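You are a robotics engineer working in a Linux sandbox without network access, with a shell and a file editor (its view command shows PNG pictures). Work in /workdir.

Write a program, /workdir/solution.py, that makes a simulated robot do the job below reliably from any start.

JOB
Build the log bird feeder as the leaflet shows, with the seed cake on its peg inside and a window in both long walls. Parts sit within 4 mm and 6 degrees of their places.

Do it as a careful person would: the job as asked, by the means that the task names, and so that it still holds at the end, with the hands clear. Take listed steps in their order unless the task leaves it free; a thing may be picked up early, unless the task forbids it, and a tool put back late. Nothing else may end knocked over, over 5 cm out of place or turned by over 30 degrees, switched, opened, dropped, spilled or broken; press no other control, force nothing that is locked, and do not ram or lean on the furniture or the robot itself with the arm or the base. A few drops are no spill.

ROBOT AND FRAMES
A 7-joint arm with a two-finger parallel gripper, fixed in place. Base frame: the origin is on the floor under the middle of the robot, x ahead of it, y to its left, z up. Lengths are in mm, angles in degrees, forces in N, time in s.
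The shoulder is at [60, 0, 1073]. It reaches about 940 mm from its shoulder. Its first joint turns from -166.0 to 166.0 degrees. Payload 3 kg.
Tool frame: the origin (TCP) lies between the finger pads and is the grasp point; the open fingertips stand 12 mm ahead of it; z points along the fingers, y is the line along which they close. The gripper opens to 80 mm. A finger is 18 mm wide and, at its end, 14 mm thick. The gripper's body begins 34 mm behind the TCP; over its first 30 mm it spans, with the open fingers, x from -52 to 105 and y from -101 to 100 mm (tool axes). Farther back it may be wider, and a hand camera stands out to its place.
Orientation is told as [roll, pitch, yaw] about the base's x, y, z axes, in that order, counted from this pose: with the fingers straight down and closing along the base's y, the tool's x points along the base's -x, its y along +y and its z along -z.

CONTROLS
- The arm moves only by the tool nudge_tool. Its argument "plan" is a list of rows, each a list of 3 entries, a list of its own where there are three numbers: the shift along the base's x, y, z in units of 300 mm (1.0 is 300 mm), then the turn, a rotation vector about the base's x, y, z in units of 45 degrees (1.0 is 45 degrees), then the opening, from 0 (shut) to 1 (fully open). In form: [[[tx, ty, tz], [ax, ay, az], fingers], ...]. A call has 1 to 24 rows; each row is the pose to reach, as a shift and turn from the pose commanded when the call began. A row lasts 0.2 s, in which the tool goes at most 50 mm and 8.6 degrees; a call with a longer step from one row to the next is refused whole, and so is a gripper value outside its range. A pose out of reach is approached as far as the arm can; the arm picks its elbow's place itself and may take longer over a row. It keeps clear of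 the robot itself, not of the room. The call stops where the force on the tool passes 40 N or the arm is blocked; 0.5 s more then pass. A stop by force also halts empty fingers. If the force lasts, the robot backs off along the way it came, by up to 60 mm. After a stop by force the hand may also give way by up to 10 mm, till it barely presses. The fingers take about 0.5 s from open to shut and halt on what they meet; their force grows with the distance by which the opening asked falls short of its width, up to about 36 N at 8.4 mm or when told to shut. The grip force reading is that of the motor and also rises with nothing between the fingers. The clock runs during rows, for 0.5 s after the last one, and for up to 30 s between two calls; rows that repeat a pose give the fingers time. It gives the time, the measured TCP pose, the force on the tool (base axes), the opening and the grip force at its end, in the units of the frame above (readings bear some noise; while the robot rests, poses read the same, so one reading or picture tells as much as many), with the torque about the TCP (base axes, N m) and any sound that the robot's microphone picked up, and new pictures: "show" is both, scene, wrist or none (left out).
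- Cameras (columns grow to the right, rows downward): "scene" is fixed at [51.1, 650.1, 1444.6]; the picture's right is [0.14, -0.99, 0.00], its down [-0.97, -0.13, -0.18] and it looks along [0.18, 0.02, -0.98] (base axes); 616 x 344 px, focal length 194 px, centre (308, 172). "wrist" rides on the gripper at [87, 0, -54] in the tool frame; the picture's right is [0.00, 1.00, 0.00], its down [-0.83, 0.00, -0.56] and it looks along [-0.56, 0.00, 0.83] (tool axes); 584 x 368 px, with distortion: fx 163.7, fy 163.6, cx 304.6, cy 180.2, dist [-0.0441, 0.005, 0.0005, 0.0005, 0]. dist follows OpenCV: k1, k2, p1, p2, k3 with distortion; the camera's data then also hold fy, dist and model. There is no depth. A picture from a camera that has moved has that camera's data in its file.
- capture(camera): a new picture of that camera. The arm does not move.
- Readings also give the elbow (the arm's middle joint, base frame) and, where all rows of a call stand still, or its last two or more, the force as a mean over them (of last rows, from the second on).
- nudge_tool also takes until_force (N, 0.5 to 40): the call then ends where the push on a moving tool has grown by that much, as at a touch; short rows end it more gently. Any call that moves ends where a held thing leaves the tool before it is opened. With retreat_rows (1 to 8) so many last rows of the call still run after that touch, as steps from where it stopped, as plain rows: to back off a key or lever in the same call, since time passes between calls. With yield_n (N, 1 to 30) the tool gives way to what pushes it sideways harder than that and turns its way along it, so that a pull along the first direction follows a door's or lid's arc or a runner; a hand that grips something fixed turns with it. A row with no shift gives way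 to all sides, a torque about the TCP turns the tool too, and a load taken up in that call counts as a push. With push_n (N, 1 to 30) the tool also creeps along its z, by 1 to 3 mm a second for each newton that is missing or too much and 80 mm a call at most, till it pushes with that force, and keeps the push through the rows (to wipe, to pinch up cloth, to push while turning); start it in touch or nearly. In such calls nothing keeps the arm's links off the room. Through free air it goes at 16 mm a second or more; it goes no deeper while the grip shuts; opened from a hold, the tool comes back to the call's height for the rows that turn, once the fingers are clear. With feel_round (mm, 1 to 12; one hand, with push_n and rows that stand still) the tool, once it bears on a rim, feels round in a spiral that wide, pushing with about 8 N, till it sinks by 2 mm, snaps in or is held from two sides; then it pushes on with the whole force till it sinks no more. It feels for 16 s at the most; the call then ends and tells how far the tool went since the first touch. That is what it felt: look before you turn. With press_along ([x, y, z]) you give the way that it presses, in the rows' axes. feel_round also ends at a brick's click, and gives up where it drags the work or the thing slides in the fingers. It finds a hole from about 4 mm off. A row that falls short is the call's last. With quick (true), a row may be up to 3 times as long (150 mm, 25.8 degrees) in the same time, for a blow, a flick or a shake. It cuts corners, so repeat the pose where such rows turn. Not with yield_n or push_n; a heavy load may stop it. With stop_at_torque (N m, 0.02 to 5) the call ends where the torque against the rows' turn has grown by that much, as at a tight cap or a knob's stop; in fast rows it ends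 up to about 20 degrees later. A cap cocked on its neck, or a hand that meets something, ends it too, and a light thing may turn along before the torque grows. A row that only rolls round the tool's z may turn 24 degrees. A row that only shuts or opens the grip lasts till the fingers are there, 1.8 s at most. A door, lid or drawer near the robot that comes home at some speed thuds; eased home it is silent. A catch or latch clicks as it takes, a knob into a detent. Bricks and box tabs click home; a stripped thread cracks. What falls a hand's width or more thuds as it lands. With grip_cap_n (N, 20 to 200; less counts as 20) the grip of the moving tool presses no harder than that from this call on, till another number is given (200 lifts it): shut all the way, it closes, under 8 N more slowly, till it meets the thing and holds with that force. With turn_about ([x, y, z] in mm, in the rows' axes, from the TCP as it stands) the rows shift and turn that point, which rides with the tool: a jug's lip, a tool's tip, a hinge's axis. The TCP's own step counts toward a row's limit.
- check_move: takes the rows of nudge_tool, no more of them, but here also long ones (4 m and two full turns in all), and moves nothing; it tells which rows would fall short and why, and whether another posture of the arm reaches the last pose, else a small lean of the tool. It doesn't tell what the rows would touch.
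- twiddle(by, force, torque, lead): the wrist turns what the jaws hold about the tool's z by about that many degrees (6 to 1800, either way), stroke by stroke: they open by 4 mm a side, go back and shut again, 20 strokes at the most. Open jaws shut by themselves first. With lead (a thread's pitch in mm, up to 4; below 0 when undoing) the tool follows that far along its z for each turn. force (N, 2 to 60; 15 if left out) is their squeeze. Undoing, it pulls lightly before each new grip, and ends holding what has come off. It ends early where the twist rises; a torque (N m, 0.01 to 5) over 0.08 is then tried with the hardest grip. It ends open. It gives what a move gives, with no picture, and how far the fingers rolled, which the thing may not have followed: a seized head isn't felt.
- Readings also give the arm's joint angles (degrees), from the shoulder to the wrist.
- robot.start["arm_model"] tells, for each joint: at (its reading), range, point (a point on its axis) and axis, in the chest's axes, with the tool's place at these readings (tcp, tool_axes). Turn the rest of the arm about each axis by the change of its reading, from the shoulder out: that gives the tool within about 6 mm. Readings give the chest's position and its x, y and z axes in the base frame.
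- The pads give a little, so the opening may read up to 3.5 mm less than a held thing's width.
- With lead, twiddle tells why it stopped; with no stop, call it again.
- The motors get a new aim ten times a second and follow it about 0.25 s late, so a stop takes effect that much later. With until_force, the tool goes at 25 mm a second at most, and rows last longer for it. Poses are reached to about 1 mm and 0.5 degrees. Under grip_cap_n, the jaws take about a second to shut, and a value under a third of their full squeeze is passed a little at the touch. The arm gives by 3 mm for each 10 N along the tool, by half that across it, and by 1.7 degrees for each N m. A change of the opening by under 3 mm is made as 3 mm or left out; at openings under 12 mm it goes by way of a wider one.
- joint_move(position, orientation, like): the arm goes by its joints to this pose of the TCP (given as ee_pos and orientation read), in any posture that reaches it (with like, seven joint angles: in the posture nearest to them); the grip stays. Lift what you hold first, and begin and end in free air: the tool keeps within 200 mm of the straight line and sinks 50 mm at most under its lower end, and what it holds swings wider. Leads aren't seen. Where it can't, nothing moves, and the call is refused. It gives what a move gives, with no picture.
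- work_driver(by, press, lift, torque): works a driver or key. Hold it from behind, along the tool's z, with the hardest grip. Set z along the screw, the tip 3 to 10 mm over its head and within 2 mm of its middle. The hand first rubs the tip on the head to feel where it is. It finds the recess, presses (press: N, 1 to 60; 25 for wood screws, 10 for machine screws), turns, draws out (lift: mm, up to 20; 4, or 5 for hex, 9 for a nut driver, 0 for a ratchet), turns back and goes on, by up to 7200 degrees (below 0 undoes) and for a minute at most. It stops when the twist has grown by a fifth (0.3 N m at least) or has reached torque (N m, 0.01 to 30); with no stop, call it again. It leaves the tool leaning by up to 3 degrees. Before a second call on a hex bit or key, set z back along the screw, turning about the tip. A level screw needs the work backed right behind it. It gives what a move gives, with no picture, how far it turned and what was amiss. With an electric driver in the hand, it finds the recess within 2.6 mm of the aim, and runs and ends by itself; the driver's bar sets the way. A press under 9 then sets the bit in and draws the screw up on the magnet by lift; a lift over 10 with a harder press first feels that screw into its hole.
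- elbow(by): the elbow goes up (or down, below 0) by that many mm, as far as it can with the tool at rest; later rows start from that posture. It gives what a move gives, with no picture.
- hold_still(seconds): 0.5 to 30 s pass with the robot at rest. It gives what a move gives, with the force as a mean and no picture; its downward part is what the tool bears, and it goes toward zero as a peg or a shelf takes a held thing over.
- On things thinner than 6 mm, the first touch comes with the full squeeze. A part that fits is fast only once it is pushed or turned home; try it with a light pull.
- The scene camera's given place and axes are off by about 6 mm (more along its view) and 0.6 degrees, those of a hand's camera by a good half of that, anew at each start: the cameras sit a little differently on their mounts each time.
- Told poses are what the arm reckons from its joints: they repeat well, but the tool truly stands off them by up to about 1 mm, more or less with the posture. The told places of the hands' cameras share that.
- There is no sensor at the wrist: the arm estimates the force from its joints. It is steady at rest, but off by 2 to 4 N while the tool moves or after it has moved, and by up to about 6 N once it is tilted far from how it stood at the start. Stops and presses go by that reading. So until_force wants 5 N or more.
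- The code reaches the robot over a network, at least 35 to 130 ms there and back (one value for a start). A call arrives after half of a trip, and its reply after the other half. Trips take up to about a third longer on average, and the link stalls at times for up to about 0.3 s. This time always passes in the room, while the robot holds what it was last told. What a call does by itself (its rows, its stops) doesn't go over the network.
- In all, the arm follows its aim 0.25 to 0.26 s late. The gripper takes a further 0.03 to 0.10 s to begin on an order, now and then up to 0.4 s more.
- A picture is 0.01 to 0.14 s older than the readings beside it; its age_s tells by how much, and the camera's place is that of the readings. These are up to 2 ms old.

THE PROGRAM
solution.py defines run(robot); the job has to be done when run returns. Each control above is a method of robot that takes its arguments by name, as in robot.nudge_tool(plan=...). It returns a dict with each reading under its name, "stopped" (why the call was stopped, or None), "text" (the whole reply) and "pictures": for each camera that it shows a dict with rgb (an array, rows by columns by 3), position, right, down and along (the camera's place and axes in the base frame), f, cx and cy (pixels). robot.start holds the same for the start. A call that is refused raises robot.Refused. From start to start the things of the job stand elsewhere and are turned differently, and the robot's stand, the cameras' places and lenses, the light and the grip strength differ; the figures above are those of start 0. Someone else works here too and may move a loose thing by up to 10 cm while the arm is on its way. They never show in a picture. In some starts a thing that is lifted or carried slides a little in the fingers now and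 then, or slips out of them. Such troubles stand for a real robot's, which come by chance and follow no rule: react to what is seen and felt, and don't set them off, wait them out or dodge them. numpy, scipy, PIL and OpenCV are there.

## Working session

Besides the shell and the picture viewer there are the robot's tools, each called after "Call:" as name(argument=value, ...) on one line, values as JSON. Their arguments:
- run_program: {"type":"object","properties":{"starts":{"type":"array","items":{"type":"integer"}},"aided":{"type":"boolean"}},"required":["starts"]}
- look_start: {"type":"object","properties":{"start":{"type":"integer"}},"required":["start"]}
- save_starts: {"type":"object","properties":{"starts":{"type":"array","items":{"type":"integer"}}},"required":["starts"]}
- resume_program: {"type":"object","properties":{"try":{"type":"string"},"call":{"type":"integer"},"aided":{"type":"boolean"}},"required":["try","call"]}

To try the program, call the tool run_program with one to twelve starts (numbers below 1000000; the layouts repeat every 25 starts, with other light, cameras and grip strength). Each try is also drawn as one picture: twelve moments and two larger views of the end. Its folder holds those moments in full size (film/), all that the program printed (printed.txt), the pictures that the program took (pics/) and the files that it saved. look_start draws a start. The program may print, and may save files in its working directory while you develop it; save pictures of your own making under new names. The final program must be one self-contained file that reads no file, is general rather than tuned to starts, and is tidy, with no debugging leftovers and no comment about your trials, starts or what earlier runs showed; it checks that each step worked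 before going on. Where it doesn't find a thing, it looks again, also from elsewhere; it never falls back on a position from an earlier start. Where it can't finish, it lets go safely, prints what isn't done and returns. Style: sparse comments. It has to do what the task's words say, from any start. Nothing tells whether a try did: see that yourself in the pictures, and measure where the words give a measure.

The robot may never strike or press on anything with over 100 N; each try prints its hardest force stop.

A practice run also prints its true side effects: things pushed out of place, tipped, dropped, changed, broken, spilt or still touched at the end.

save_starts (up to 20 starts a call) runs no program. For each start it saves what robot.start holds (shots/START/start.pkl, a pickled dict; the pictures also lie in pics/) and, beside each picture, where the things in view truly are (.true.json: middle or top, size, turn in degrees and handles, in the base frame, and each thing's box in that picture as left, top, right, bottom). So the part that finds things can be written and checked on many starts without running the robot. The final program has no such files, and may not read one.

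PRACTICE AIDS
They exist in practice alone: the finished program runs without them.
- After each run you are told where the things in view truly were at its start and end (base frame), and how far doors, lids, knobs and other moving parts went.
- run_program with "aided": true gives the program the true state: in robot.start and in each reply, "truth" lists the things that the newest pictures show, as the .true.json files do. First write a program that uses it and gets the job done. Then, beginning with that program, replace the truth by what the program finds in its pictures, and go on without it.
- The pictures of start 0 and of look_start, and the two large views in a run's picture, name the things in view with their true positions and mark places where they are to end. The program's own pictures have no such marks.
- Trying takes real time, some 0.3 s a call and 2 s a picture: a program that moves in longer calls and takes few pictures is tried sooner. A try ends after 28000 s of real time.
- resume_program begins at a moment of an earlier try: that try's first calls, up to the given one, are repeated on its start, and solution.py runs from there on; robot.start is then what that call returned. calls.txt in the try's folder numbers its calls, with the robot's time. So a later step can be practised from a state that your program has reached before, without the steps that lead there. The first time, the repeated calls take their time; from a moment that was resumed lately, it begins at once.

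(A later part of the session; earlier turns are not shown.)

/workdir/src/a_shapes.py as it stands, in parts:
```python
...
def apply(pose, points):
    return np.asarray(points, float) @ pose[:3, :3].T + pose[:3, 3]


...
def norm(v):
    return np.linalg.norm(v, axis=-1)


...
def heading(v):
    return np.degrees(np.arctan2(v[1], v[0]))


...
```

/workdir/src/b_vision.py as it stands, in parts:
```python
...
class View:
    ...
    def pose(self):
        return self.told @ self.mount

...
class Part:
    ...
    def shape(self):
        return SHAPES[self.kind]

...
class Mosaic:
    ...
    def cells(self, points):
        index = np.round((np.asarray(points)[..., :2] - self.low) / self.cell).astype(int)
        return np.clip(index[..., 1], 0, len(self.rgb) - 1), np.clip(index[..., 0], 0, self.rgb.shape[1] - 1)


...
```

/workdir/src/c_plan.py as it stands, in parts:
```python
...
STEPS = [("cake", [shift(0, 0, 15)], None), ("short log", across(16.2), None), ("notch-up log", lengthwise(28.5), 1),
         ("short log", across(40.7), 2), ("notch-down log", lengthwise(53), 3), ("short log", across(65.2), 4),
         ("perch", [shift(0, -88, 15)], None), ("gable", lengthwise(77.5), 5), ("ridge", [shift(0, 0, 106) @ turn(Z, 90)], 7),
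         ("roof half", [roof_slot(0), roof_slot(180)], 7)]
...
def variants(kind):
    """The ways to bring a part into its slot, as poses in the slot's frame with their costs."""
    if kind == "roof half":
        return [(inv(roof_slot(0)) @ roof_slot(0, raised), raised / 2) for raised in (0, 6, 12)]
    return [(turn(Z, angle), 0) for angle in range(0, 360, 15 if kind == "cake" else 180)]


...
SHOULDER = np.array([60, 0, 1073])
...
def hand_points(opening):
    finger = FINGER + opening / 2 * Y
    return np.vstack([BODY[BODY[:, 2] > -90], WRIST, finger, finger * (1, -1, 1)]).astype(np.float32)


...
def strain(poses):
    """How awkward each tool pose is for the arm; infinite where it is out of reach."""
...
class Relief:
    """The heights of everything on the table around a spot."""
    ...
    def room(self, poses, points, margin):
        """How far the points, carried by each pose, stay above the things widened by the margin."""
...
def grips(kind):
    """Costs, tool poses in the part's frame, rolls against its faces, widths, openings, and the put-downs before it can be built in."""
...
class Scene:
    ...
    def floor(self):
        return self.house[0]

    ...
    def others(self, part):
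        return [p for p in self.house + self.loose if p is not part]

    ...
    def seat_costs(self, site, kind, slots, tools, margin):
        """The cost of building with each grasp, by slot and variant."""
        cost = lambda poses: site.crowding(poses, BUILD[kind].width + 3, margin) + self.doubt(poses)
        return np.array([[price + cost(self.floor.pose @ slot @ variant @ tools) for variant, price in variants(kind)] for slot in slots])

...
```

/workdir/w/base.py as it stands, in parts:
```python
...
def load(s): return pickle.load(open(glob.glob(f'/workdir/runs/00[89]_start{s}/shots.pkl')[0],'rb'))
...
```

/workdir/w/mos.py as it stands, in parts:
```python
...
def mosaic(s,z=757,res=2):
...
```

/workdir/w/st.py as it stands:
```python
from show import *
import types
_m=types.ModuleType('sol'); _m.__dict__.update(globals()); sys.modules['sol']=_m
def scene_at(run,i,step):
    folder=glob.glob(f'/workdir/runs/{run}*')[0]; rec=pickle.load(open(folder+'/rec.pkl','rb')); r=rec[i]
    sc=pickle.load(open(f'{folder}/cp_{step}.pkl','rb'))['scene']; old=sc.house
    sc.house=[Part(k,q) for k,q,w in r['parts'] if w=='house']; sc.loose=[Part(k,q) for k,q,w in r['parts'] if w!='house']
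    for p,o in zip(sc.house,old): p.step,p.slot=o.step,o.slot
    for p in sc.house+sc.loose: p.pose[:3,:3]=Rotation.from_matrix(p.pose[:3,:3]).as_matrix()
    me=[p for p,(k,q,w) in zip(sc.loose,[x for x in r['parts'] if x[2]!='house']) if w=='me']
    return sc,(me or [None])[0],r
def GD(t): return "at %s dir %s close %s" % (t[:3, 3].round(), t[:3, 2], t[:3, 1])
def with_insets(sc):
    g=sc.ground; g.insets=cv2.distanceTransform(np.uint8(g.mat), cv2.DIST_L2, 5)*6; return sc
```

```bash
cd /workdir/w; cat show.py | head -60; cat > t45.py <<'EOF'
from st import *
folder='/workdir/runs/056_start563'
sc=pickle.load(open(folder+'/cp_6.pkl','rb'))['scene']
print(sc.floor.middle, heading(sc.floor.pose[:,0]), sc.fixtures[0].pose[:3,3], heading(sc.fixtures[0].pose[:,0]))
slot=STEPS[6][1][0]
P=sc.floor.pose@slot
print('slot', P[:3,3], 'in leaflet frame', apply(inv(sc.fixtures[0].pose), P[:3,3]), heading((inv(sc.fixtures[0].pose)@P)[:,0]))
costs, poses, rolls, widths, openings, detours = grips('perch')
ok=(detours==0)&(rolls==0)
print(ok.sum())
perch=[p for p in sc.loose if p.kind=='perch'][0]
for name,obs,fx,cl in (('all',sc.others(perch),sc.fixtures,sc.ground.clutter),('noleaf',sc.others(perch),[],sc.ground.clutter),('noclutter',sc.others(perch),sc.fixtures,np.zeros((0,3))),('house',sc.house,[],np.zeros((0,3)))):
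    site=Relief([p.skin for p in obs+fx]+[cl],sc.table,sc.floor.middle)
    c=sc.seat_costs(site,'perch',[slot],poses[ok],1)
    print(name,c.min(),np.isfinite(c).sum(), c.shape)
    for v,_ in variants('perch'):
        print('   room', site.room(P@v@poses[ok],hand_points(12.6),0).max(), 'strain',strain(P@v@poses[ok]).min())
EOF
OMP_NUM_THREADS=1 python3 t45.py; ls ../runs/056_start563/film | head -20
```

```text
"""show.py RUN i j ... : overlays of recorded fits (no indices: list them)"""
from base import *
import sys
def records(run):
    folder=glob.glob(f'/workdir/runs/{run}*')[0]
    rec=pickle.load(open(folder+'/rec.pkl','rb')); start,replies=pickle.load(open(folder+'/replies.pkl','rb'))
    caps=[o['pictures']['wrist'] for n,k,o in replies if n=='capture']
    pics=sorted(glob.glob(folder+'/pics/*_wrist.png'),key=lambda f:int(os.path.basename(f).split('_')[0]))[-len(caps):]
    def get(i):
        r=rec[i]; p=dict(caps[r['pic']-1]); p['rgb']=cv2.imread(pics[r['pic']-1])[:,:,::-1].copy()
        return r,View(p,r['tool'],r['width'],r['mount']),[Part(k,q) for k,q,_ in r['parts']]
    return rec,get
if __name__=='__main__':
    rec,get=records(sys.argv[1])
    if len(sys.argv)==2: print(' | '.join('%d %s %s'%(i,r['tag'],''.join(k[:7] for k,_,w in r['parts'] if w=='me')) for i,r in enumerate(rec)))
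    else:
        K=float(os.environ.get('K',2)); crop=tuple(map(int,os.environ.get('C','20,300,140,470').split(','))); ims=[]
        for i in map(int,sys.argv[2:]):
            r,v,P=get(i); ims.append(overlay(v,P if not os.environ.get('RAW') else [],K,crop))
        sheet(ims,min(len(ims),int(os.environ.get('N',2))),'/workdir/w/a.png')
[586.33 407.62 756.1 ] 135.43605020932426 [564.68 571.47 738.73] -40.7509083793216
slot [637.56 459.63 753.85] in leaflet frame [128.21 -37.15  15.12] 176.18695858863398
320
all inf 0 (1, 2, 320)
   room -25.77362 strain 0.0
   room -25.77362 strain 0.0
noleaf 4.0 38 (1, 2, 320)
   room 14.6657715 strain 0.0
   room 14.6657715 strain 0.0
noclutter inf 0 (1, 2, 320)
   room -25.77362 strain 0.0
   room -25.77362 strain 0.0
house 4.0 38 (1, 2, 320)
   room 14.6657715 strain 0.0
   room 14.6657715 strain 0.0
00_0s.png
01_38s.png
02_102s.png
03_169s.png
04_241s.png
05_333s.png
06_468s.png
07_644s.png
08_882s.png
09_1031s.png
10_1207s.png
11_1369s.png
```

```bash
cd /workdir/w; ls ../runs/056_start563/ | head -30; grep -n "HOUSE MOVED\|=== STEP\|survey" ../runs/056_start563/log.txt | head -20; python3 -c "
import cv2,numpy as np
a=[cv2.imread('/workdir/runs/056_start563/film/'+f) for f in ('00_0s.png','07_644s.png')]
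print(a[0].shape)
cv2.imwrite('a.png',np.vstack(a))"
```

```text
calls.txt
cp_0.pkl
cp_1.pkl
cp_2.pkl
cp_3.pkl
cp_4.pkl
cp_5.pkl
cp_6.pkl
film
film.png
log.txt
pics
printed.txt
rec.pkl
replies.pkl
solution.py
2:  57  107  298 survey z 738.87 [-1.22 -1.34  1.24  0.08 -0.64 -0.33] floor [547.95 389.81 756.12] 135.3 roof ha:79 perch:77 short l:76 ridge:75 short l:74 short l:73 short l:72 notch-u:72 notch-u:71 notch-d:65 gable:64 short l:62 cake:61 roof ha:57 notch-d:56 gable:49 short l:48
3:  57  107  298 === STEP 0 cake
14:  82  151  367   HOUSE MOVED [-15.74 -37.87  -0.21  -0.     0.     0.71]
29: 101  179  399 === STEP 1 short log
58: 137  232  460 === STEP 2 notch-up log
89: 173  287  530 === STEP 3 short log
122: 212  341  593 === STEP 4 notch-down log
153: 248  394  659 === STEP 5 short log
191: 295  472  751 === STEP 6 perch
(400, 640, 3)
```

View /workdir/w/a.png

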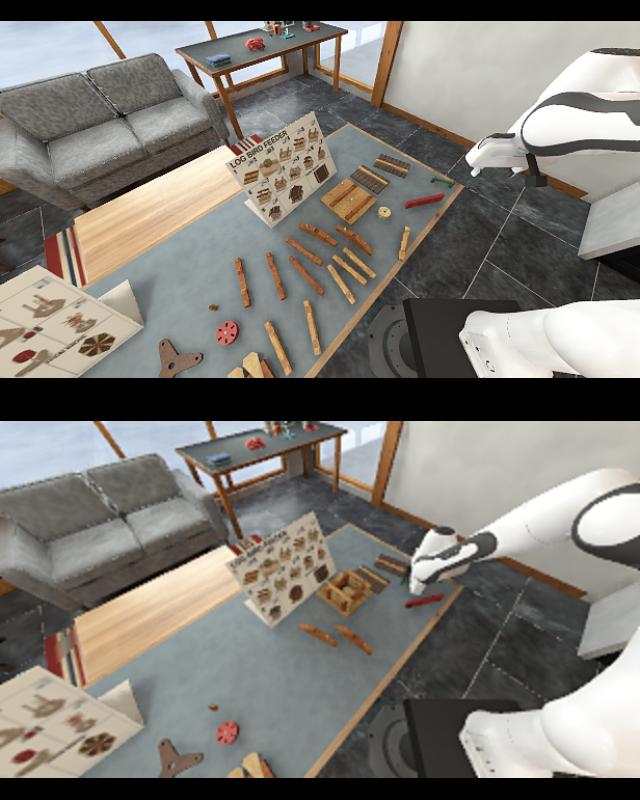

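```bash
cd /workdir/runs; for f in 04[3-9]*/log.txt 05*/log.txt; do awk -v f=$f '/=== STEP/{s=$6} /HOUSE MOVED/{print f, "step", s, $0}' $f; done | sed 's/\/log.txt//' | cut -c1-130; ls -d 04[3-9]* 05* | wc -l
```

```text
043_start427 step 0   94  188  420   HOUSE MOVED [-48.59  42.49  -0.35  -0.    -0.    -0.19]
044_start445 step 7  313  529  899   HOUSE MOVED [ 1.36  1.54 -0.86 -0.    0.   -0.32]
045_start457 step 0   82  160  383   HOUSE MOVED [-3.26 65.06  0.42  0.    0.    6.89]
045_start457 step 9  411  658 1234   HOUSE MOVED [ 0.58  0.21 -0.08 -0.   -0.    0.  ]
048_start453 step 7  350  556  312   HOUSE MOVED [ 0.13 -0.39  0.1   0.    0.   -0.04]
050_start501 step 9  416  667 1092   HOUSE MOVED [-2.66  0.69  1.29  0.    0.   -0.65]
050_start507 step 9  350  556  927   HOUSE MOVED [ 0.05 -0.1   0.02 -0.    0.    0.05]
050_start514 step 4  311  525  876   HOUSE MOVED [ 0.54  0.05 -0.22  0.    0.    0.18]
051_start512 step 7  349  559  963   HOUSE MOVED [-0.74 -0.81 -0.46  0.   -0.   -0.17]
056_start563 step 0   82  151  367   HOUSE MOVED [-15.74 -37.87  -0.21  -0.     0.     0.71]
113
```

```bash
cd /workdir/w; cat > t46.py <<'EOF'
from st import *
seen=set()
for folder in sorted(glob.glob('/workdir/runs/05[456]_start*')):
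    n=int(folder.split('start')[1])%25
    if n in seen: continue
    seen.add(n)
    sc=pickle.load(open(folder+'/cp_0.pkl','rb'))['scene']
    F=inv(sc.fixtures[0].pose)@sc.floor.pose
    c=apply(F,sc.floor.shape.corners)
    print(n,'floor in leaflet frame',F[:2,3].round(),'yaw %.0f'%heading(F[:,0]),'gap %.0f'%-c[:,1].max(),'slot',apply(F,(0,-88,0))[:2].round(),'r %.0f'%norm((sc.floor.middle-SHOULDER)[:2]), 'edge', sc.ground.insets[sc.ground.mosaic.cells(sc.floor.middle)].round())
EOF
OMP_NUM_THREADS=1 python3 t46.py
```

```text
0 floor in leaflet frame [  48. -156.] yaw -94 gap 59 slot [ -40. -150.] r 609 edge 274.0
1 floor in leaflet frame [  45. -194.] yaw 101 gap 86 slot [ 131. -177.] r 563 edge 252.0
2 floor in leaflet frame [ -87. -238.] yaw -48 gap 121 slot [-152. -298.] r 510 edge 176.0
3 floor in leaflet frame [  40. -315.] yaw 128 gap 179 slot [ 110. -261.] r 485 edge 143.0
4 floor in leaflet frame [  31. -231.] yaw 102 gap 120 slot [ 117. -212.] r 580 edge 228.0
5 floor in leaflet frame [  35. -199.] yaw 108 gap 81 slot [ 119. -172.] r 568 edge 232.0
6 floor in leaflet frame [  54. -370.] yaw -88 gap 278 slot [ -34. -374.] r 414 edge 84.0
7 floor in leaflet frame [  -9. -182.] yaw 11 gap 92 slot [   7. -269.] r 569 edge 235.0
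8 floor in leaflet frame [ 113. -333.] yaw 7 gap 248 slot [ 124. -421.] r 467 edge 89.0
9 floor in leaflet frame [ -43. -165.] yaw -95 gap 67 slot [-131. -158.] r 644 edge 269.0
10 floor in leaflet frame [ -86. -197.] yaw 40 gap 82 slot [ -29. -264.] r 495 edge 223.0
11 floor in leaflet frame [ 107. -191.] yaw -91 gap 100 slot [  19. -190.] r 569 edge 240.0
12 floor in leaflet frame [  11. -173.] yaw 85 gap 76 slot [  98. -180.] r 565 edge 232.0
13 floor in leaflet frame [ 105. -164.] yaw 176 gap 53 slot [111. -76.] r 623 edge 290.0
14 floor in leaflet frame [ -54. -177.] yaw -0 gap 101 slot [ -55. -265.] r 614 edge 210.0
15 floor in leaflet frame [-101. -151.] yaw 90 gap 61 slot [ -13. -152.] r 565 edge 277.0
16 floor in leaflet frame [ -29. -316.] yaw 177 gap 207 slot [ -25. -228.] r 475 edge 148.0
17 floor in leaflet frame [ -59. -165.] yaw -1 gap 89 slot [ -60. -253.] r 586 edge 257.0
18 floor in leaflet frame [  57. -161.] yaw -162 gap 33 slot [ 30. -77.] r 640 edge 299.0
19 floor in leaflet frame [  62. -219.] yaw -1 gap 142 slot [  60. -307.] r 644 edge 218.0
20 floor in leaflet frame [  75. -221.] yaw 137 gap 83 slot [ 134. -156.] r 527 edge 198.0
21 floor in leaflet frame [ -47. -228.] yaw 3 gap 148 slot [ -42. -316.] r 619 edge 193.0
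22 floor in leaflet frame [ 170. -172.] yaw -101 gap 64 slot [  84. -155.] r 555 edge 206.0
23 floor in leaflet frame [  11. -220.] yaw -180 gap 114 slot [  11. -132.] r 474 edge 204.0
24 floor in leaflet frame [  60. -222.] yaw 1 gap 146 slot [  62. -310.] r 536 edge 206.0
```

```bash
cd /workdir/runs; grep -n "=== STEP 9" 056_start564/log.txt; sed -n '/=== STEP 9/,$p' 056_start564/log.txt | cut -c1-220 | head -70; grep -h "SLID" 04[3-9]*/log.txt 05*/log.txt | cut -c14-130 | head -80
```

```text
263: 378  618  963 === STEP 9 roof half
 378  618  963 === STEP 9 roof half
 378  618  963 pick roof half [ 758. -191.  750.] c2.0 at [ 0. 17. 21.] dir [ 0.  0. -1.] close [ 0. -1.  0.] open 33
 380  622  966   there True roof half 0.79 [ 0.11 -0.28  0.   -0.   -0.    0.04]
 383  627  972   grip 11.3 31.8
 386  631  978   held 0.59 [-0.1  -0.45  0.33  0.39 -0.04 -0.01] w 11.3
 388  632  980   held 0.57 [ 0.05 -0.02 -0.05  0.02 -0.09  0.07] w 11.3
 388  632  983   house True [0.32, 0.32] [ 0.28  0.08 -0.58 -0.    0.    0.22]
 388  632  983   slot [-0.98  0.52  0.23 -0.    0.04 -0.09]
 390  637  987   insert from [-0.46 -9.45 22.74  0.21  0.16 -0.02]
 391  641  991      down [-0.22  1.09  0.29  0.21 -0.02 -0.1 ] [-2.0, 1.0, 5.3]
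 391  641  991   inserted 0.3
 395  646  999   house True [0.53] [ 0.43  0.25  0.11 -0.   -0.   -0.33]
 395  646  999   slot [-0.98  0.54  0.24 -0.    0.03 -0.08]
 395  646  999     seat roof half 0.60 [1.24 0.12 0.31 0.58 0.07 0.06] 1.5
 395  646  999   seated 0.60 [ 0.26  0.75  0.34 -0.    0.02 -0.05]
 395  646  999 pick roof half [ 614. -379.  750.] c3.1 at [ 0. 17. 21.] dir [ 0.  0. -1.] close [ 0. -1.  0.] open 33
 397  650 1002   there True roof half 0.75 [ 0.33 -0.34  0.    0.   -0.    0.02]
 400  655 1006   grip 11.3 32.4
 405  665 1018   held 0.71 [ 0.14  0.02 -9.97  1.05  0.14 -0.1 ] w 11.1
 405  665 1018   SLID roof half 0.71 [ 0.14  0.02 -9.97  1.05  0.14 -0.1 ]
 407  667 1022   held 0.70 [ 0.16  0.11 -0.2   0.1  -0.14 -0.02] w 11.1
 409  668 1024   held 0.70 [-0.08 -0.09  0.12 -0.02  0.08  0.1 ] w 11.1
 409  668 1028   house True [0.25, 0.24] [-0.65 -0.38  0.67  0.    0.    1.67]
 409  668 1028   slot [ 0.95 -0.55 -0.25  0.    0.04 -0.09]
 411  673 1032   insert from [ -0.06 -10.88  21.83   0.24  -0.08  -0.13]
 412  675 1036 STOP stopped in row 8: the held thing left the tool; the commanded pose is now the measured one [689.1, 94.0, 876.0] [-2.6, -0.6, 2.0] 0.0
 412  675 1036      down [ 0.4  -4.44  7.84  0.24 -0.12 -0.04] [-2.6, -0.6, 2.0]
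 413  677 1037      ring [ 0.75 -3.86  5.8   0.24 -0.19  0.37] [-1.5, -1.6, 0.5]
 414  679 1038      down [ 0.95 -0.06 -2.25  0.24 -0.19  0.37] [-0.4, -0.5, 1.1]
 414  679 1038   inserted -2.5
 418  684 1043   house True [0.52] [-0.14  1.12 -0.26  0.   -0.   -1.34]
 418  684 1043   slot [ 0.97 -0.51 -0.23  0.    0.05 -0.1 ]
 418  684 1043     seat roof half 0.06 [ 0.39  0.52  0.12 -0.25  0.07  0.06] 0.8
 421  692 1052   house True [0.2, 0.21] [-0.2   0.01  0.08  0.   -0.   -0.29]
 421  692 1052   slot [ 0.97 -0.5  -0.23  0.    0.05 -0.11]
 421  692 1052     CHECK again roof half 0.05 [ 0.24  0.64  0.11  0.32 -0.63  0.45] 1.8
 421  692 1052   SEARCH [('roof half', 1)] [693.29  72.6  854.69]
 423  697 1057    spotted 1 (260, 0.55, (0,)) []
 429  708 1071    spotted 4 (260, 0.4, (0, 25, 60, 95)) []
 443  727 1097    spotted 7 (2000, 0.15, (0, 25)) [('roof half', array([-117.,  523.,  746.]), 0.27, array([-0.05,  0.08,  1.  ]), True)]
 445  735 1104    spotted 1 (260, 0.55, (0,)) []
 449  742 1115    spotted 3 (260, 0.4, (0, 25, 60, 95)) []
 449  742 1115   SEARCHED [] missing [('roof half', 1)]
 449  742 1115   NOT SEATED 0.05 [ 1.22  0.14 -0.12  0.32 -0.58  0.34]
 451  751 1120   straighten [64.5, 9.1, 39.2, 145.2, -30.5, 6.7, 23.6] [102.8, -3.4, 6.0, 123.5, 0.1, 59.9, 0.1]
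 451  751 1120   SEARCH [('roof half', 1)] [676.99  11.65 758.52]
 454  758 1126    spotted 1 (260, 0.55, (0,)) []
 460  768 1141    spotted 4 (260, 0.4, (0, 25, 60, 95)) []
 474  790 1166    spotted 7 (2000, 0.15, (0, 25)) [('roof half', array([ 949., -154.,  750.]), 0.17, array([0., 0., 1.]), False)]
 477  802 1175    spotted 1 (260, 0.55, (0,)) []
 481  811 1185    spotted 3 (260, 0.4, (0, 25, 60, 95)) []
 481  811 1185   SEARCHED [] missing [('roof half', 1)]
 481  811 1185 Traceback (most recent call last):
  File "<string>", line 46, in g
  File "solution.py", line 1897, in build
    self.work_on(min(self.unfinished()))
    ~~~~~~~~~~~~^^^^^^^^^^^^^^^^^^^^^^^^
  File "solution.py", line 1957, in g
    r = f(s, *a, **k)
  File "solution.py", line 1874, in work_on
    grasp, self.wanted = self.choose(step, slots)
                         ~~~~~~~~~~~^^^^^^^^^^^^^
  File "solution.py", line 1855, in choose
    raise Stuck(f"no {kind} was found")
sol.Stuck: no roof half was found

 482  816 1188 END pics 137
4   SLID cake 0.35 [ 0.04  0.04  0.08 -0.79 -0.22  0.01]
9   SLID cake 0.38 [ 0.03  0.03 -0.1  -1.08  0.19  0.  ]
8   SLID cake 0.33 [-0.22  0.19 -0.06  0.07  1.38  0.  ]
7   SLID cake 0.08 [ 0.22 -0.51 -0.13 -0.38 -1.09 -0.01]
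8   SLID cake 0.10 [ 0.24 -1.03  0.21 -1.5  -1.08  0.01]
4   SLID cake 0.14 [ 0.48 -0.35  1.93 -1.87 -2.22 -0.05]
4   SLID notch-down log 0.65 [ 1.14  0.1  -2.52  0.14 -4.51  0.01]
0   SLID notch-down log 0.62 [-0.76  1.    0.4   3.4  -0.01  0.51]
4   SLID roof half 0.75 [ 0.67 -1.28  2.45 -2.83 -0.06  0.64]
6   SLID cake 0.36 [-0.12  0.71  0.19  1.71  0.56 -0.01]
3   SLID cake 0.34 [ 0.06  0.13  0.02 -0.19 -0.18 -0.  ]
3   SLID notch-down log 0.47 [-1.26  0.06 -1.63  0.3   3.25 -0.04]
9   SLID roof half 0.56 [ 0.79 -0.04  0.55  0.19 -2.86  0.05]
4   SLID cake 0.23 [ 0.04  1.1   0.19  2.27 -0.1   0.  ]
9   SLID cake 0.21 [-0.14  0.39  0.16  0.36  0.73 -0.  ]
2   SLID notch-up log 0.67 [-1.21 -0.06 -2.97 -0.08  4.55 -0.21]
5   SLID short log 0.67 [-0.13 -0.1  -2.87  0.22  0.06 -0.18]
3   SLID notch-down log 0.53 [ 1.54  0.21 -2.08 -0.17 -4.71  0.02]
8   SLID gable 0.41 [-2.77  0.25 -5.54  0.03  4.98 -0.2 ]
3   SLID cake 0.49 [-0.14 -0.41 -2.71  0.77  0.78  0.01]
6   SLID notch-up log 0.65 [-0.87 -0.22 -1.25  0.08  2.54 -0.01]
8   SLID cake 0.23 [-0.07  0.48  0.21  0.27  0.51  0.  ]
1   SLID cake 0.34 [-0.13  0.32 -1.23  0.18  0.99 -0.  ]
1   SLID perch 0.49 [ 1.1   0.22 -4.81  0.01  0.21  0.24]
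0   SLID roof half 0.47 [ 0.6  -1.27 -4.23 -2.14 -0.81 -0.04]
2   SLID cake 0.32 [-0.13  0.28 -2.54 -0.18  1.08  0.  ]
5   SLID short log 0.68 [-0.24 -0.32 -6.75 -1.15 -0.49  0.12]
0   SLID notch-down log 0.54 [-1.06  0.29 -1.01  0.11  3.19  0.14]
2   SLID ridge 0.53 [-1.2   0.08 -3.28 -0.04  1.98  0.13]
1   SLID ridge 0.51 [ 0.    0.15 -4.83  0.11  0.15  0.04]
5   SLID roof half 0.48 [ 0.25  0.04 -6.14  0.32  0.18  0.01]
9   SLID ridge 0.39 [ 0.25 -0.52  0.98 -0.66  0.19  0.22]
4   SLID cake 0.30 [-0.13  0.67 -0.85  0.8   0.91 -0.  ]
3   SLID notch-down log 0.52 [-1.42  0.23 -0.99  0.07  3.4  -0.11]
3   SLID short log 0.77 [-0.83  0.33 -2.55  0.04  2.79  0.25]
8   SLID gable 0.43 [-0.47  2.31 -0.45  2.74  0.89  0.19]
5   SLID cake 0.39 [-0.16  0.99  0.06  1.16  1.29 -0.  ]
6   SLID cake 0.36 [ 0.05  0.03  0.05  0.01  0.39 -0.  ]
0   SLID short log 0.34 [ 0.38  0.29 -8.14  0.45 -2.63 -0.11]
8   SLID short log 0.66 [ 0.09  0.01 -3.07  0.21 -0.12 -0.08]
8   SLID gable 0.14 [-2.63 -0.87 -6.81  1.47  2.69 -0.45]
5   SLID gable 0.12 [-1.4  -0.31  0.14 -0.04  0.55  0.18]
9   SLID gable 0.14 [-1.18  0.19 -1.64 -0.12  3.04  0.04]
9   SLID gable 0.17 [-2.03  0.97  1.21  0.7   2.56  0.34]
3   SLID gable 0.17 [-0.08 -0.52  1.62 -0.71 -0.71 -0.17]
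0   SLID gable 0.11 [-0.9  -0.94 -0.23 -0.61  2.09 -0.72]
4   SLID roof half 0.62 [ 1.2  -0.1  -3.51  0.54 -3.7   0.25]
7   SLID cake 0.30 [ 0.01  0.12 -0.13  0.07  0.2  -0.  ]
5   SLID cake 0.25 [ 0.19  1.08  0.03  1.91 -1.17  0.01]
9   SLID cake 0.30 [-0.05 -0.55 -0.12 -0.12  0.7  -0.  ]
4   SLID cake 0.25 [ 0.05 -0.21  0.21 -0.12  0.13  0.  ]
7   SLID cake 0.29 [ 0.12  0.34 -0.19  0.22 -0.35 -0.  ]
0   SLID cake 0.22 [ 0.14 -0.66  0.22 -1.95 -0.74  0.  ]
0   SLID notch-up log 0.35 [ 0.28  1.72  0.54  2.63 -0.59  1.02]
1   SLID cake 0.28 [ 0.11  0.05  0.11  0.04 -0.18 -0.  ]
4   SLID cake 0.27 [ 0.03  0.33 -0.07  0.28  0.15 -0.  ]
9   SLID notch-down log 0.33 [-1.59 -1.32 -1.    0.46 -0.92  1.99]
4   SLID notch-down log 0.46 [-0.88  2.44 -0.04  7.27 -0.09 -0.4 ]
9   SLID cake 0.29 [ 0.09  1.19 -2.7   1.91  0.22 -0.03]
2   SLID cake 0.34 [-0.01 -0.61 -1.44 -2.13  0.39 -0.03]
7   SLID notch-down log 0.16 [-4.64  0.44 -9.04 -0.69 15.59  0.27]
0   SLID notch-down log 0.23 [ -3.77  -0.1  -15.28   0.08  16.85   0.31]
7   SLID notch-down log 0.06 [-1.96  0.58  4.37  0.63 -2.52  0.27]
2   SLID notch-down log 0.10 [-0.8   0.59  1.45  0.82  0.65  0.03]
8   SLID notch-down log 0.12 [ -4.51  -0.43 -29.17   0.05  12.83  -0.29]
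2   SLID notch-down log 0.12 [  3.39   0.34 -15.04   0.93   6.25  -0.12]
1   SLID notch-down log 0.16 [-3.48 -0.03 -2.12 -0.14 12.51  0.07]
4   SLID notch-down log 0.19 [-3.65 -0.06 -0.76 -2.48  4.81 -0.03]
0   SLID notch-down log 0.18 [-0.84 -0.44  2.89 -1.34 -3.02 -0.22]
9   SLID gable 0.13 [ 0.  0.  0.  0.  0. -0.]
5   SLID notch-down log 0.65 [-89.19  -0.84   0.12  -0.42  -0.16   0.95]
9   SLID cake 0.30 [-0.12  0.98  0.47  0.59  0.77 -0.  ]
3   SLID cake 0.27 [ 0.08  0.18 -0.14  0.14 -0.18  0.  ]
0   SLID short log 0.63 [ 0.24 -0.54 -9.54 -0.28  0.15 -0.23]
8   SLID cake 0.28 [ 0.09  0.25  0.01 -0.26 -0.15  0.  ]
1   SLID cake 0.25 [-0.01 -0.23 -0.5  -0.65  0.26 -0.  ]
4   SLID cake 0.26 [ 0.04  0.03  0.04 -0.12 -0.08 -0.  ]
6   SLID cake 0.33 [-0.02 -0.04 -0.84 -0.11  0.58 -0.  ]
9   SLID cake 0.33 [ 0.06  0.19 -0.93  0.26  0.08  0.  ]
1   SLID cake 0.30 [ 0.01 -0.37  0.46 -1.23  0.05  0.  ]
```

```bash
cd /workdir/runs; for f in 03[4-9]*/log.txt 04*/log.txt 05*/log.txt; do awk -v f=$f '/ pick /{k=$5" "$6} /left the tool/{ if (k !~ /cake/ || $NF+0 < 30) print f, k, $0}' $f; done | sed 's/\/log.txt//; s/; the commanded pose is now the measured one//' | cut -c1-190; ls -d 03[4-9]* 04* 05* | wc -l
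```

```text
034_start201 gable [630.  244  443  866 STOP stopped in row 3: the held thing left the tool [610.9, 48.9, 816.8] [1.4, -0.3, -2.1] 0.0
034_start208 short log  224  389  860 STOP stopped in row 8: the held thing left the tool [281.5, 517.2, 850.6] [-0.4, -1.1, 0.5] 0.0
034_start210 ridge [479.  283  486 1018 STOP stopped in row 9: the held thing left the tool [516.9, 137.5, 899.2] [-0.3, -1.1, -0.3] 0.0
037_start300 short log  187  347  832 STOP stopped in row 6: the held thing left the tool [154.0, 574.5, 839.0] [0.8, -2.5, -1.5] 0.0
037_start306 notch-down log  199  319  904 STOP stopped in row 4: the held thing left the tool [269.5, 682.6, 841.0] [0.1, 0.5, 1.6] 0.0
037_start307 notch-down log  180  306  807 STOP stopped in row 5: the held thing left the tool [230.4, 705.4, 842.8] [0.1, -0.6, 0.7] 0.0
037_start310 short log  182  305  792 STOP stopped in row 3: the held thing left the tool [100.8, 505.3, 789.9] [0.0, -1.3, 0.0] 0.0
037_start310 notch-down log  232  381  929 STOP stopped in row 3: the held thing left the tool [297.9, 604.7, 790.3] [-2.0, -1.7, 2.4] 0.0
037_start313 short log  148  256  677 STOP stopped in row 3: the held thing left the tool [247.2, 407.3, 789.1] [-1.2, -0.2, -0.4] 0.0
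037_start324 notch-up log  127  215  572 STOP stopped in row 6: the held thing left the tool [401.0, 681.8, 832.3] [-0.9, 1.1, -0.5] 0.0
040_start324 roof half  311  498  571 STOP stopped in row 1: the held thing left the tool [680.8, 267.4, 799.1] [1.8, -0.2, -1.4] 0.0
040_start324 roof half  335  533  632 STOP stopped in row 3: the held thing left the tool [803.2, 159.2, 790.5] [1.4, -0.1, -2.1] 0.0
040_start324 roof half  345  547  656 STOP stopped in row 10: the held thing left the tool [681.4, 315.4, 930.8] [0.5, 0.0, -2.1] 0.0
041_start311 roof half  757 1346 2293 STOP stopped in row 1: the held thing left the tool [372.8, 684.4, 798.4] [-1.0, -0.2, -0.2] 0.0
041_start312 notch-up log  114  210  472 STOP stopped in row 3: the held thing left the tool [391.7, 552.6, 789.6] [0.0, 0.6, 0.5] 0.0
041_start315 gable [232.  265  437  932 STOP stopped in row 4: the held thing left the tool [236.0, 606.9, 869.1] [-0.8, 1.5, 1.3] 0.0
041_start315 gable [203.  292  475 1012 STOP stopped in row 3: the held thing left the tool [217.5, 644.0, 787.2] [-0.1, 1.7, -0.4] 0.0
041_start319 notch-up log  156  331  803 STOP stopped in row 3: the held thing left the tool [254.7, 793.3, 791.5] [-0.1, -0.1, -0.1] 0.0
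041_start321 short log  145  270  630 STOP stopped in row 3: the held thing left the tool [242.8, 564.1, 789.8] [-0.1, 2.9, 0.2] 0.0
043_start427 notch-up log  165  302  554 STOP stopped in row 5: the held thing left the tool [58.4, 642.5, 846.5] [-0.5, 1.4, 0.0] 0.0
043_start427 notch-up log  271  547  821 STOP stopped in row 13: the held thing left the tool [156.7, 385.0, 915.0] [0.4, 1.8, -0.4] 0.0
043_start430 notch-up log  142  252  487 STOP stopped in row 3: the held thing left the tool [66.2, 815.9, 790.7] [-0.7, -0.6, -0.3] 0.0
043_start430 ridge [413.  373  598 1022 STOP stopped in row 3: the held thing left the tool [412.7, 130.1, 915.0] [0.8, -0.1, 0.4] 0.0
043_start433 roof half  333  571  934 STOP stopped in row 1: the held thing left the tool [721.5, 289.9, 800.1] [0.4, 0.4, 0.3] 0.0
044_start438 short log  206  354  582 STOP stopped in row 9: the held thing left the tool [184.8, 534.4, 873.8] [-3.0, -0.8, -0.6] 0.0
044_start439 roof half  323  578  860 STOP stopped in row 6: the held thing left the tool [759.1, -178.2, 920.5] [0.9, 0.6, 0.9] 0.0
044_start443 short log  178  315  555 STOP stopped in row 3: the held thing left the tool [32.0, 629.0, 790.8] [0.6, 0.6, -2.6] 0.0
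044_start443 short log  271  464  758 STOP stopped in row 3: the held thing left the tool [4.4, 634.6, 789.7] [0.3, -0.2, -0.6] 0.0
044_start444 perch [708.  282  469  781 STOP stopped in row 11: the held thing left the tool [590.4, 291.0, 899.7] [0.8, -1.9, -0.2] 0.0
044_start445 short log  210  360  613 STOP stopped in row 10: the held thing left the tool [273.7, 520.7, 873.6] [-0.1, 2.2, 1.7] 0.0
045_start451 notch-up log  124  235  472 STOP stopped in row 8: the held thing left the tool [701.8, 121.0, 847.3] [0.6, 1.1, -1.3] 0.0
045_start453 notch-down log  212  347  649 STOP stopped in row 3: the held thing left the tool [383.5, 345.8, 849.0] [-0.5, -0.6, -1.8] 0.0
045_start457 gable [245.  306  488  892 STOP stopped in row 9: the held thing left the tool [313.1, 632.3, 894.8] [-1.1, 1.1, -2.3] 0.0
045_start470 short log  157  266  519 STOP stopped in row 1: the held thing left the tool [205.8, 438.7, 796.4] [-0.6, -0.5, -0.4] 0.0
046_start453 notch-down log  212  353  325 STOP stopped in row 4: the held thing left the tool [380.4, 348.7, 849.7] [0.8, 0.1, -1.0] 0.0
046_start453 short log  287  468  513 STOP stopped in row 3: the held thing left the tool [366.5, 183.0, 789.6] [0.1, -0.9, -2.4] 0.0
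046_start453 gable [471.  352  554  661 STOP stopped in row 8: the held thing left the tool [530.3, 269.3, 914.6] [0.2, 0.7, -2.3] 0.0
047_start470 short log  257  416  535 STOP stopped in row 8: the held thing left the tool [219.8, 539.8, 874.7] [-0.7, 1.1, -0.2] 0.0
047_start470 gable [336.  336  521  707 STOP stopped in row 3: the held thing left the tool [313.0, 404.8, 796.8] [-0.5, 1.7, 0.5] 0.0
048_start453 notch-down log  437  741  611 STOP stopped in row 3: the held thing left the tool [365.5, 455.0, 789.2] [-0.8, -0.7, 0.0] 0.0
049_start459 short log   99  183  368 STOP stopped in row 1: the held thing left the tool [247.0, 401.4, 793.7] [0.7, 1.1, -1.2] 0.0
049_start459 short log  263  429  635 STOP stopped in row 10: the held thing left the tool [364.8, 706.4, 879.8] [0.6, 0.5, -0.9] 0.0
049_start459 roof half  418  698  929 STOP stopped in row 1: the held thing left the tool [838.5, 278.8, 801.1] [1.8, 2.1, 0.6] 0.0
050_start500 ridge [390.  335  579 1021 STOP stopped in row 4: the held thing left the tool [390.9, 188.0, 923.8] [-0.1, 0.1, 0.6] 0.0
050_start501 roof half  371  600  998 STOP stopped in row 12: the held thing left the tool [663.6, -322.5, 942.7] [0.2, 0.9, -0.9] 0.0
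050_start504 short log  171  282  519 STOP stopped in row 3: the held thing left the tool [52.1, 351.6, 789.9] [0.8, 0.7, -0.3] 0.0
050_start504 gable [203.  309  485  804 STOP stopped in row 3: the held thing left the tool [211.0, 619.0, 797.6] [2.3, 1.0, 0.0] 0.0
050_start504 gable [204.  319  499  822 STOP stopped in row 5: the held thing left the tool [212.5, 619.0, 934.5] [2.4, 0.1, 0.6] 0.0
050_start508 notch-up log  140  248  476 STOP stopped in row 3: the held thing left the tool [183.7, 783.4, 792.4] [0.9, 0.3, -1.8] 0.0
050_start508 short log  280  446  724 STOP stopped in row 1: the held thing left the tool [134.8, 588.5, 794.6] [0.8, 1.4, -2.0] 0.0
050_start508 short log  306  486  771 STOP stopped in row 15: the held thing left the tool [385.5, 371.4, 880.4] [0.1, 2.4, -1.0] 0.0
050_start509 notch-up log  131  239  458 STOP stopped in row 1: the held thing left the tool [191.0, 744.4, 806.7] [1.0, 1.0, 0.5] 0.0
050_start509 short log  252  409  691 STOP stopped in row 4: the held thing left the tool [167.8, 816.1, 880.5] [0.8, -0.2, 1.8] 0.0
050_start514 notch-down log  227  376  679 STOP stopped in row 5: the held thing left the tool [739.5, 304.4, 862.6] [-0.5, 1.1, 1.0] 0.0
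050_start514 notch-down log  245  415  728 STOP stopped in row 6: the held thing left the tool [735.1, 279.9, 863.7] [0.6, 1.5, -0.5] 0.0
050_start514 roof half  460  760 1166 STOP stopped in row 8: the held thing left the tool [630.2, -346.0, 956.7] [-1.5, 1.4, 1.0] 0.0
050_start523 short log  230  387  692 STOP stopped in row 7: the held thing left the tool [380.2, 415.1, 793.2] [0.0, -0.5, 0.7] 0.0
050_start523 gable [585.  294  477  804 STOP stopped in row 5: the held thing left the tool [596.1, 246.5, 893.6] [1.7, 0.4, 2.4] 0.0
051_start513 short log   83  165  372 STOP stopped in row 5: the held thing left the tool [437.8, 253.1, 790.6] [-0.1, -0.7, 1.1] 0.0
051_start513 notch-down log  218  360  620 STOP stopped in row 1: the held thing left the tool [208.9, 539.6, 795.3] [-1.5, -0.7, -0.8] 0.0
051_start513 short log  248  402  688 STOP stopped in row 14: the held thing left the tool [267.3, 580.4, 876.1] [-0.7, -0.8, -0.4] 0.0
051_start513 short log  258  417  703 STOP stopped in row 5: the held thing left the tool [263.8, 582.5, 874.4] [-1.3, 0.4, -1.2] 0.0
051_start517 notch-up log  142  250  515 STOP stopped in row 4: the held thing left the tool [36.2, 766.8, 849.3] [0.5, -0.2, 1.3] 0.0
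051_start517 gable [406.  364  585  988 STOP stopped in row 4: the held thing left the tool [427.4, 602.3, 904.6] [-0.3, 0.3, -0.4] 0.0
051_start518 notch-up log  138  263  496 STOP stopped in row 3: the held thing left the tool [98.2, 802.8, 790.5] [-0.5, 0.7, 0.4] 0.0
051_start518 gable [310.  314  535  865 STOP stopped in row 4: the held thing left the tool [296.9, 613.1, 935.6] [0.2, -0.8, -1.6] 0.0
051_start519 notch-up log  138  250  535 STOP stopped in row 5: the held thing left the tool [309.5, 746.7, 846.8] [0.4, 0.3, -0.7] 0.0
054_start526 gable [634.  296  474  765 STOP stopped in row 9: the held thing left the tool [611.2, -14.0, 892.7] [-0.3, 0.8, 0.8] 0.0
054_start528 roof half  398  620  999 STOP stopped in row 3: the held thing left the tool [907.7, -61.9, 795.0] [1.4, -2.7, -0.9] 0.0
055_start539 short log  207  385  782 STOP stopped in row 4: the held thing left the tool [581.7, 323.5, 789.5] [-1.4, -0.6, 0.1] 0.0
055_start541 short log  126  279  632 STOP stopped in row 3: the held thing left the tool [172.3, 422.6, 789.7] [1.0, 1.8, -0.3] 0.0
055_start544 roof half  434  705 1321 STOP stopped in row 8: the held thing left the tool [675.5, 321.0, 956.3] [1.2, 2.9, -1.6] 0.0
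055_start547 short log  103  202  499 STOP stopped in row 9: the held thing left the tool [487.3, 189.6, 837.9] [-1.8, -0.7, 0.6] 0.0
056_start549 notch-up log  138  253  493 STOP stopped in row 4: the held thing left the tool [333.4, 780.9, 858.2] [0.4, -0.7, 0.6] 0.0
056_start549 roof half  452  749 1141 STOP stopped in row 3: the held thing left the tool [805.5, 169.7, 792.8] [0.2, -0.7, -0.4] 0.0
056_start550 short log  104  205  441 STOP stopped in row 3: the held thing left the tool [182.5, 379.5, 788.2] [-0.6, -0.6, -1.7] 0.0
056_start550 notch-down log  214  372  626 STOP stopped in row 9: the held thing left the tool [373.0, 591.7, 865.3] [-0.9, 0.4, -0.5] 0.0
056_start550 notch-up log  231  394  651 STOP stopped in row 2: the held thing left the tool [220.9, 756.4, 774.1] [-1.4, -0.7, 1.1] 0.0
056_start550 short log  360  607  888 STOP stopped in row 6: the held thing left the tool [112.0, 603.8, 788.5] [-1.9, 0.0, -0.9] 0.0
056_start550 short log  387  646  929 STOP stopped in row 1: the held thing left the tool [-64.1, 681.5, 793.3] [0.2, 0.5, -2.5] 0.0
056_start550 roof half  491  812 1122 STOP stopped in row 3: the held thing left the tool [564.6, 369.6, 791.3] [0.3, -0.6, -3.4] 0.0
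056_start555 notch-down log  254  420  675 STOP stopped in row 3: the held thing left the tool [40.0, 607.4, 790.5] [0.4, -2.4, 0.7] 0.0
056_start564 short log  203  342  596 STOP stopped in row 4: the held thing left the tool [581.5, 324.7, 790.2] [-2.6, -0.3, -0.5] 0.0
056_start564 roof half  412  675 1036 STOP stopped in row 8: the held thing left the tool [689.1, 94.0, 876.0] [-2.6, -0.6, 2.0] 0.0
056_start568 gable [305.  290  501  791 STOP stopped in row 4: the held thing left the tool [305.7, 701.9, 892.4] [-1.4, -1.0, 0.6] 0.0
056_start568 gable [166.  340  577  870 STOP stopped in row 4: the held thing left the tool [165.9, 739.3, 891.6] [-1.0, -0.8, 0.5] 0.0
056_start568 roof half  488  878 1186 STOP stopped in row 3: the held thing left the tool [550.5, 347.2, 791.4] [-1.1, 0.5, -1.2] 0.0
160
```

```bash
cd /workdir/w; cat sp.py; ls ../runs/056_start564/*.pkl; cat t39.py; OMP_NUM_THREADS=1 python3 sp.py 056_start564 4
```

```text
from st import *
def spot(run,n):
    folder=glob.glob(f'/workdir/runs/{run}*')[0]; d=pickle.load(open(f'{folder}/spot_{n}.pkl','rb'))
    start,replies=pickle.load(open(folder+'/replies.pkl','rb')); caps=[o['pictures']['wrist'] for n,k,o in replies if n=='capture']
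    pics=sorted(glob.glob(folder+'/pics/*_wrist.png'),key=lambda f:int(os.path.basename(f).split('_')[0]))[-len(caps):]
    views=[View({**caps[i-1],'rgb':cv2.imread(pics[i-1])[:,:,::-1].copy()},t,w,d['mount']) for i,t,w in d['views']]
    return with_insets(d['scene']),d['mat'],views,d['args']
if __name__=='__main__':
    sc,mat,views,args=spot(sys.argv[1],sys.argv[2]); print(args)
    crop=tuple(map(int,os.environ.get('C','20,280,150,450').split(',')))
    sheet([overlay(v,[],2,crop) for v in views[:4]],2,'a.png')
../runs/056_start564/cp_0.pkl
../runs/056_start564/cp_1.pkl
../runs/056_start564/cp_2.pkl
../runs/056_start564/cp_3.pkl
../runs/056_start564/cp_4.pkl
../runs/056_start564/cp_5.pkl
../runs/056_start564/cp_6.pkl
../runs/056_start564/cp_7.pkl
../runs/056_start564/cp_8.pkl
../runs/056_start564/cp_9.pkl
../runs/056_start564/rec.pkl
../runs/056_start564/replies.pkl
../runs/056_start564/spot_1.pkl
../runs/056_start564/spot_10.pkl
../runs/056_start564/spot_11.pkl
../runs/056_start564/spot_12.pkl
../runs/056_start564/spot_13.pkl
../runs/056_start564/spot_2.pkl
../runs/056_start564/spot_3.pkl
../runs/056_start564/spot_4.pkl
../runs/056_start564/spot_5.pkl
../runs/056_start564/spot_6.pkl
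../runs/056_start564/spot_7.pkl
../runs/056_start564/spot_8.pkl
../runs/056_start564/spot_9.pkl
"""replays every recorded spot_missing call with the present code"""
from sp import *
import re
B=Builder.__new__(Builder); B.stood=[]
for run in sys.argv[1:]:
  for folder in sorted(glob.glob(f'/workdir/runs/{run}*')):
    old=[l for l in open(folder+'/log.txt') if 'spotted' in l]
    for n in range(1,len(old)+1):
        sc,mat,views,args=spot(os.path.basename(folder),n); B.scene,B.mat=sc,mat
        if not any(map(B.lacking,FAMILIES)): continue
        t0=time.time(); f=B.spot_missing(views,*args)
        o=re.findall(r"\('([a-z -]+)', array\(\[(.*?)\]\), (?:np.float64\()?([\d.]+)\)?, array\(\[(.*?)\]\), (\w+)",old[n-1])
        same=len(o)==len(f) and all(a[0]==p.kind and norm(np.array(eval(a[1]))-p.middle)<3 and (a[4]=='True')==p.propped for a,p in zip(o,f))
        if not same: print(os.path.basename(folder),n,len(views),'%.0fs'%(time.time()-t0),'old',[(a[0],a[1].replace(' ',''),a[2],a[4]) for a in o],'new',[(p.kind,p.middle.round(),round(float(p.score),2),p.pose[2,:3],p.propped) for p in f],flush=True)
        else: print('.',end='',flush=True)
(array([693.29,  72.6 , 740.51]), 260, 0.55, (0,))
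```

```bash
cd /workdir/w; OMP_NUM_THREADS=1 C=0,280,120,470 python3 sp.py 056_start564 5
```

```text
(array([693.29,  72.6 , 740.51]), 260, 0.4, (0, 25, 60, 95))
```

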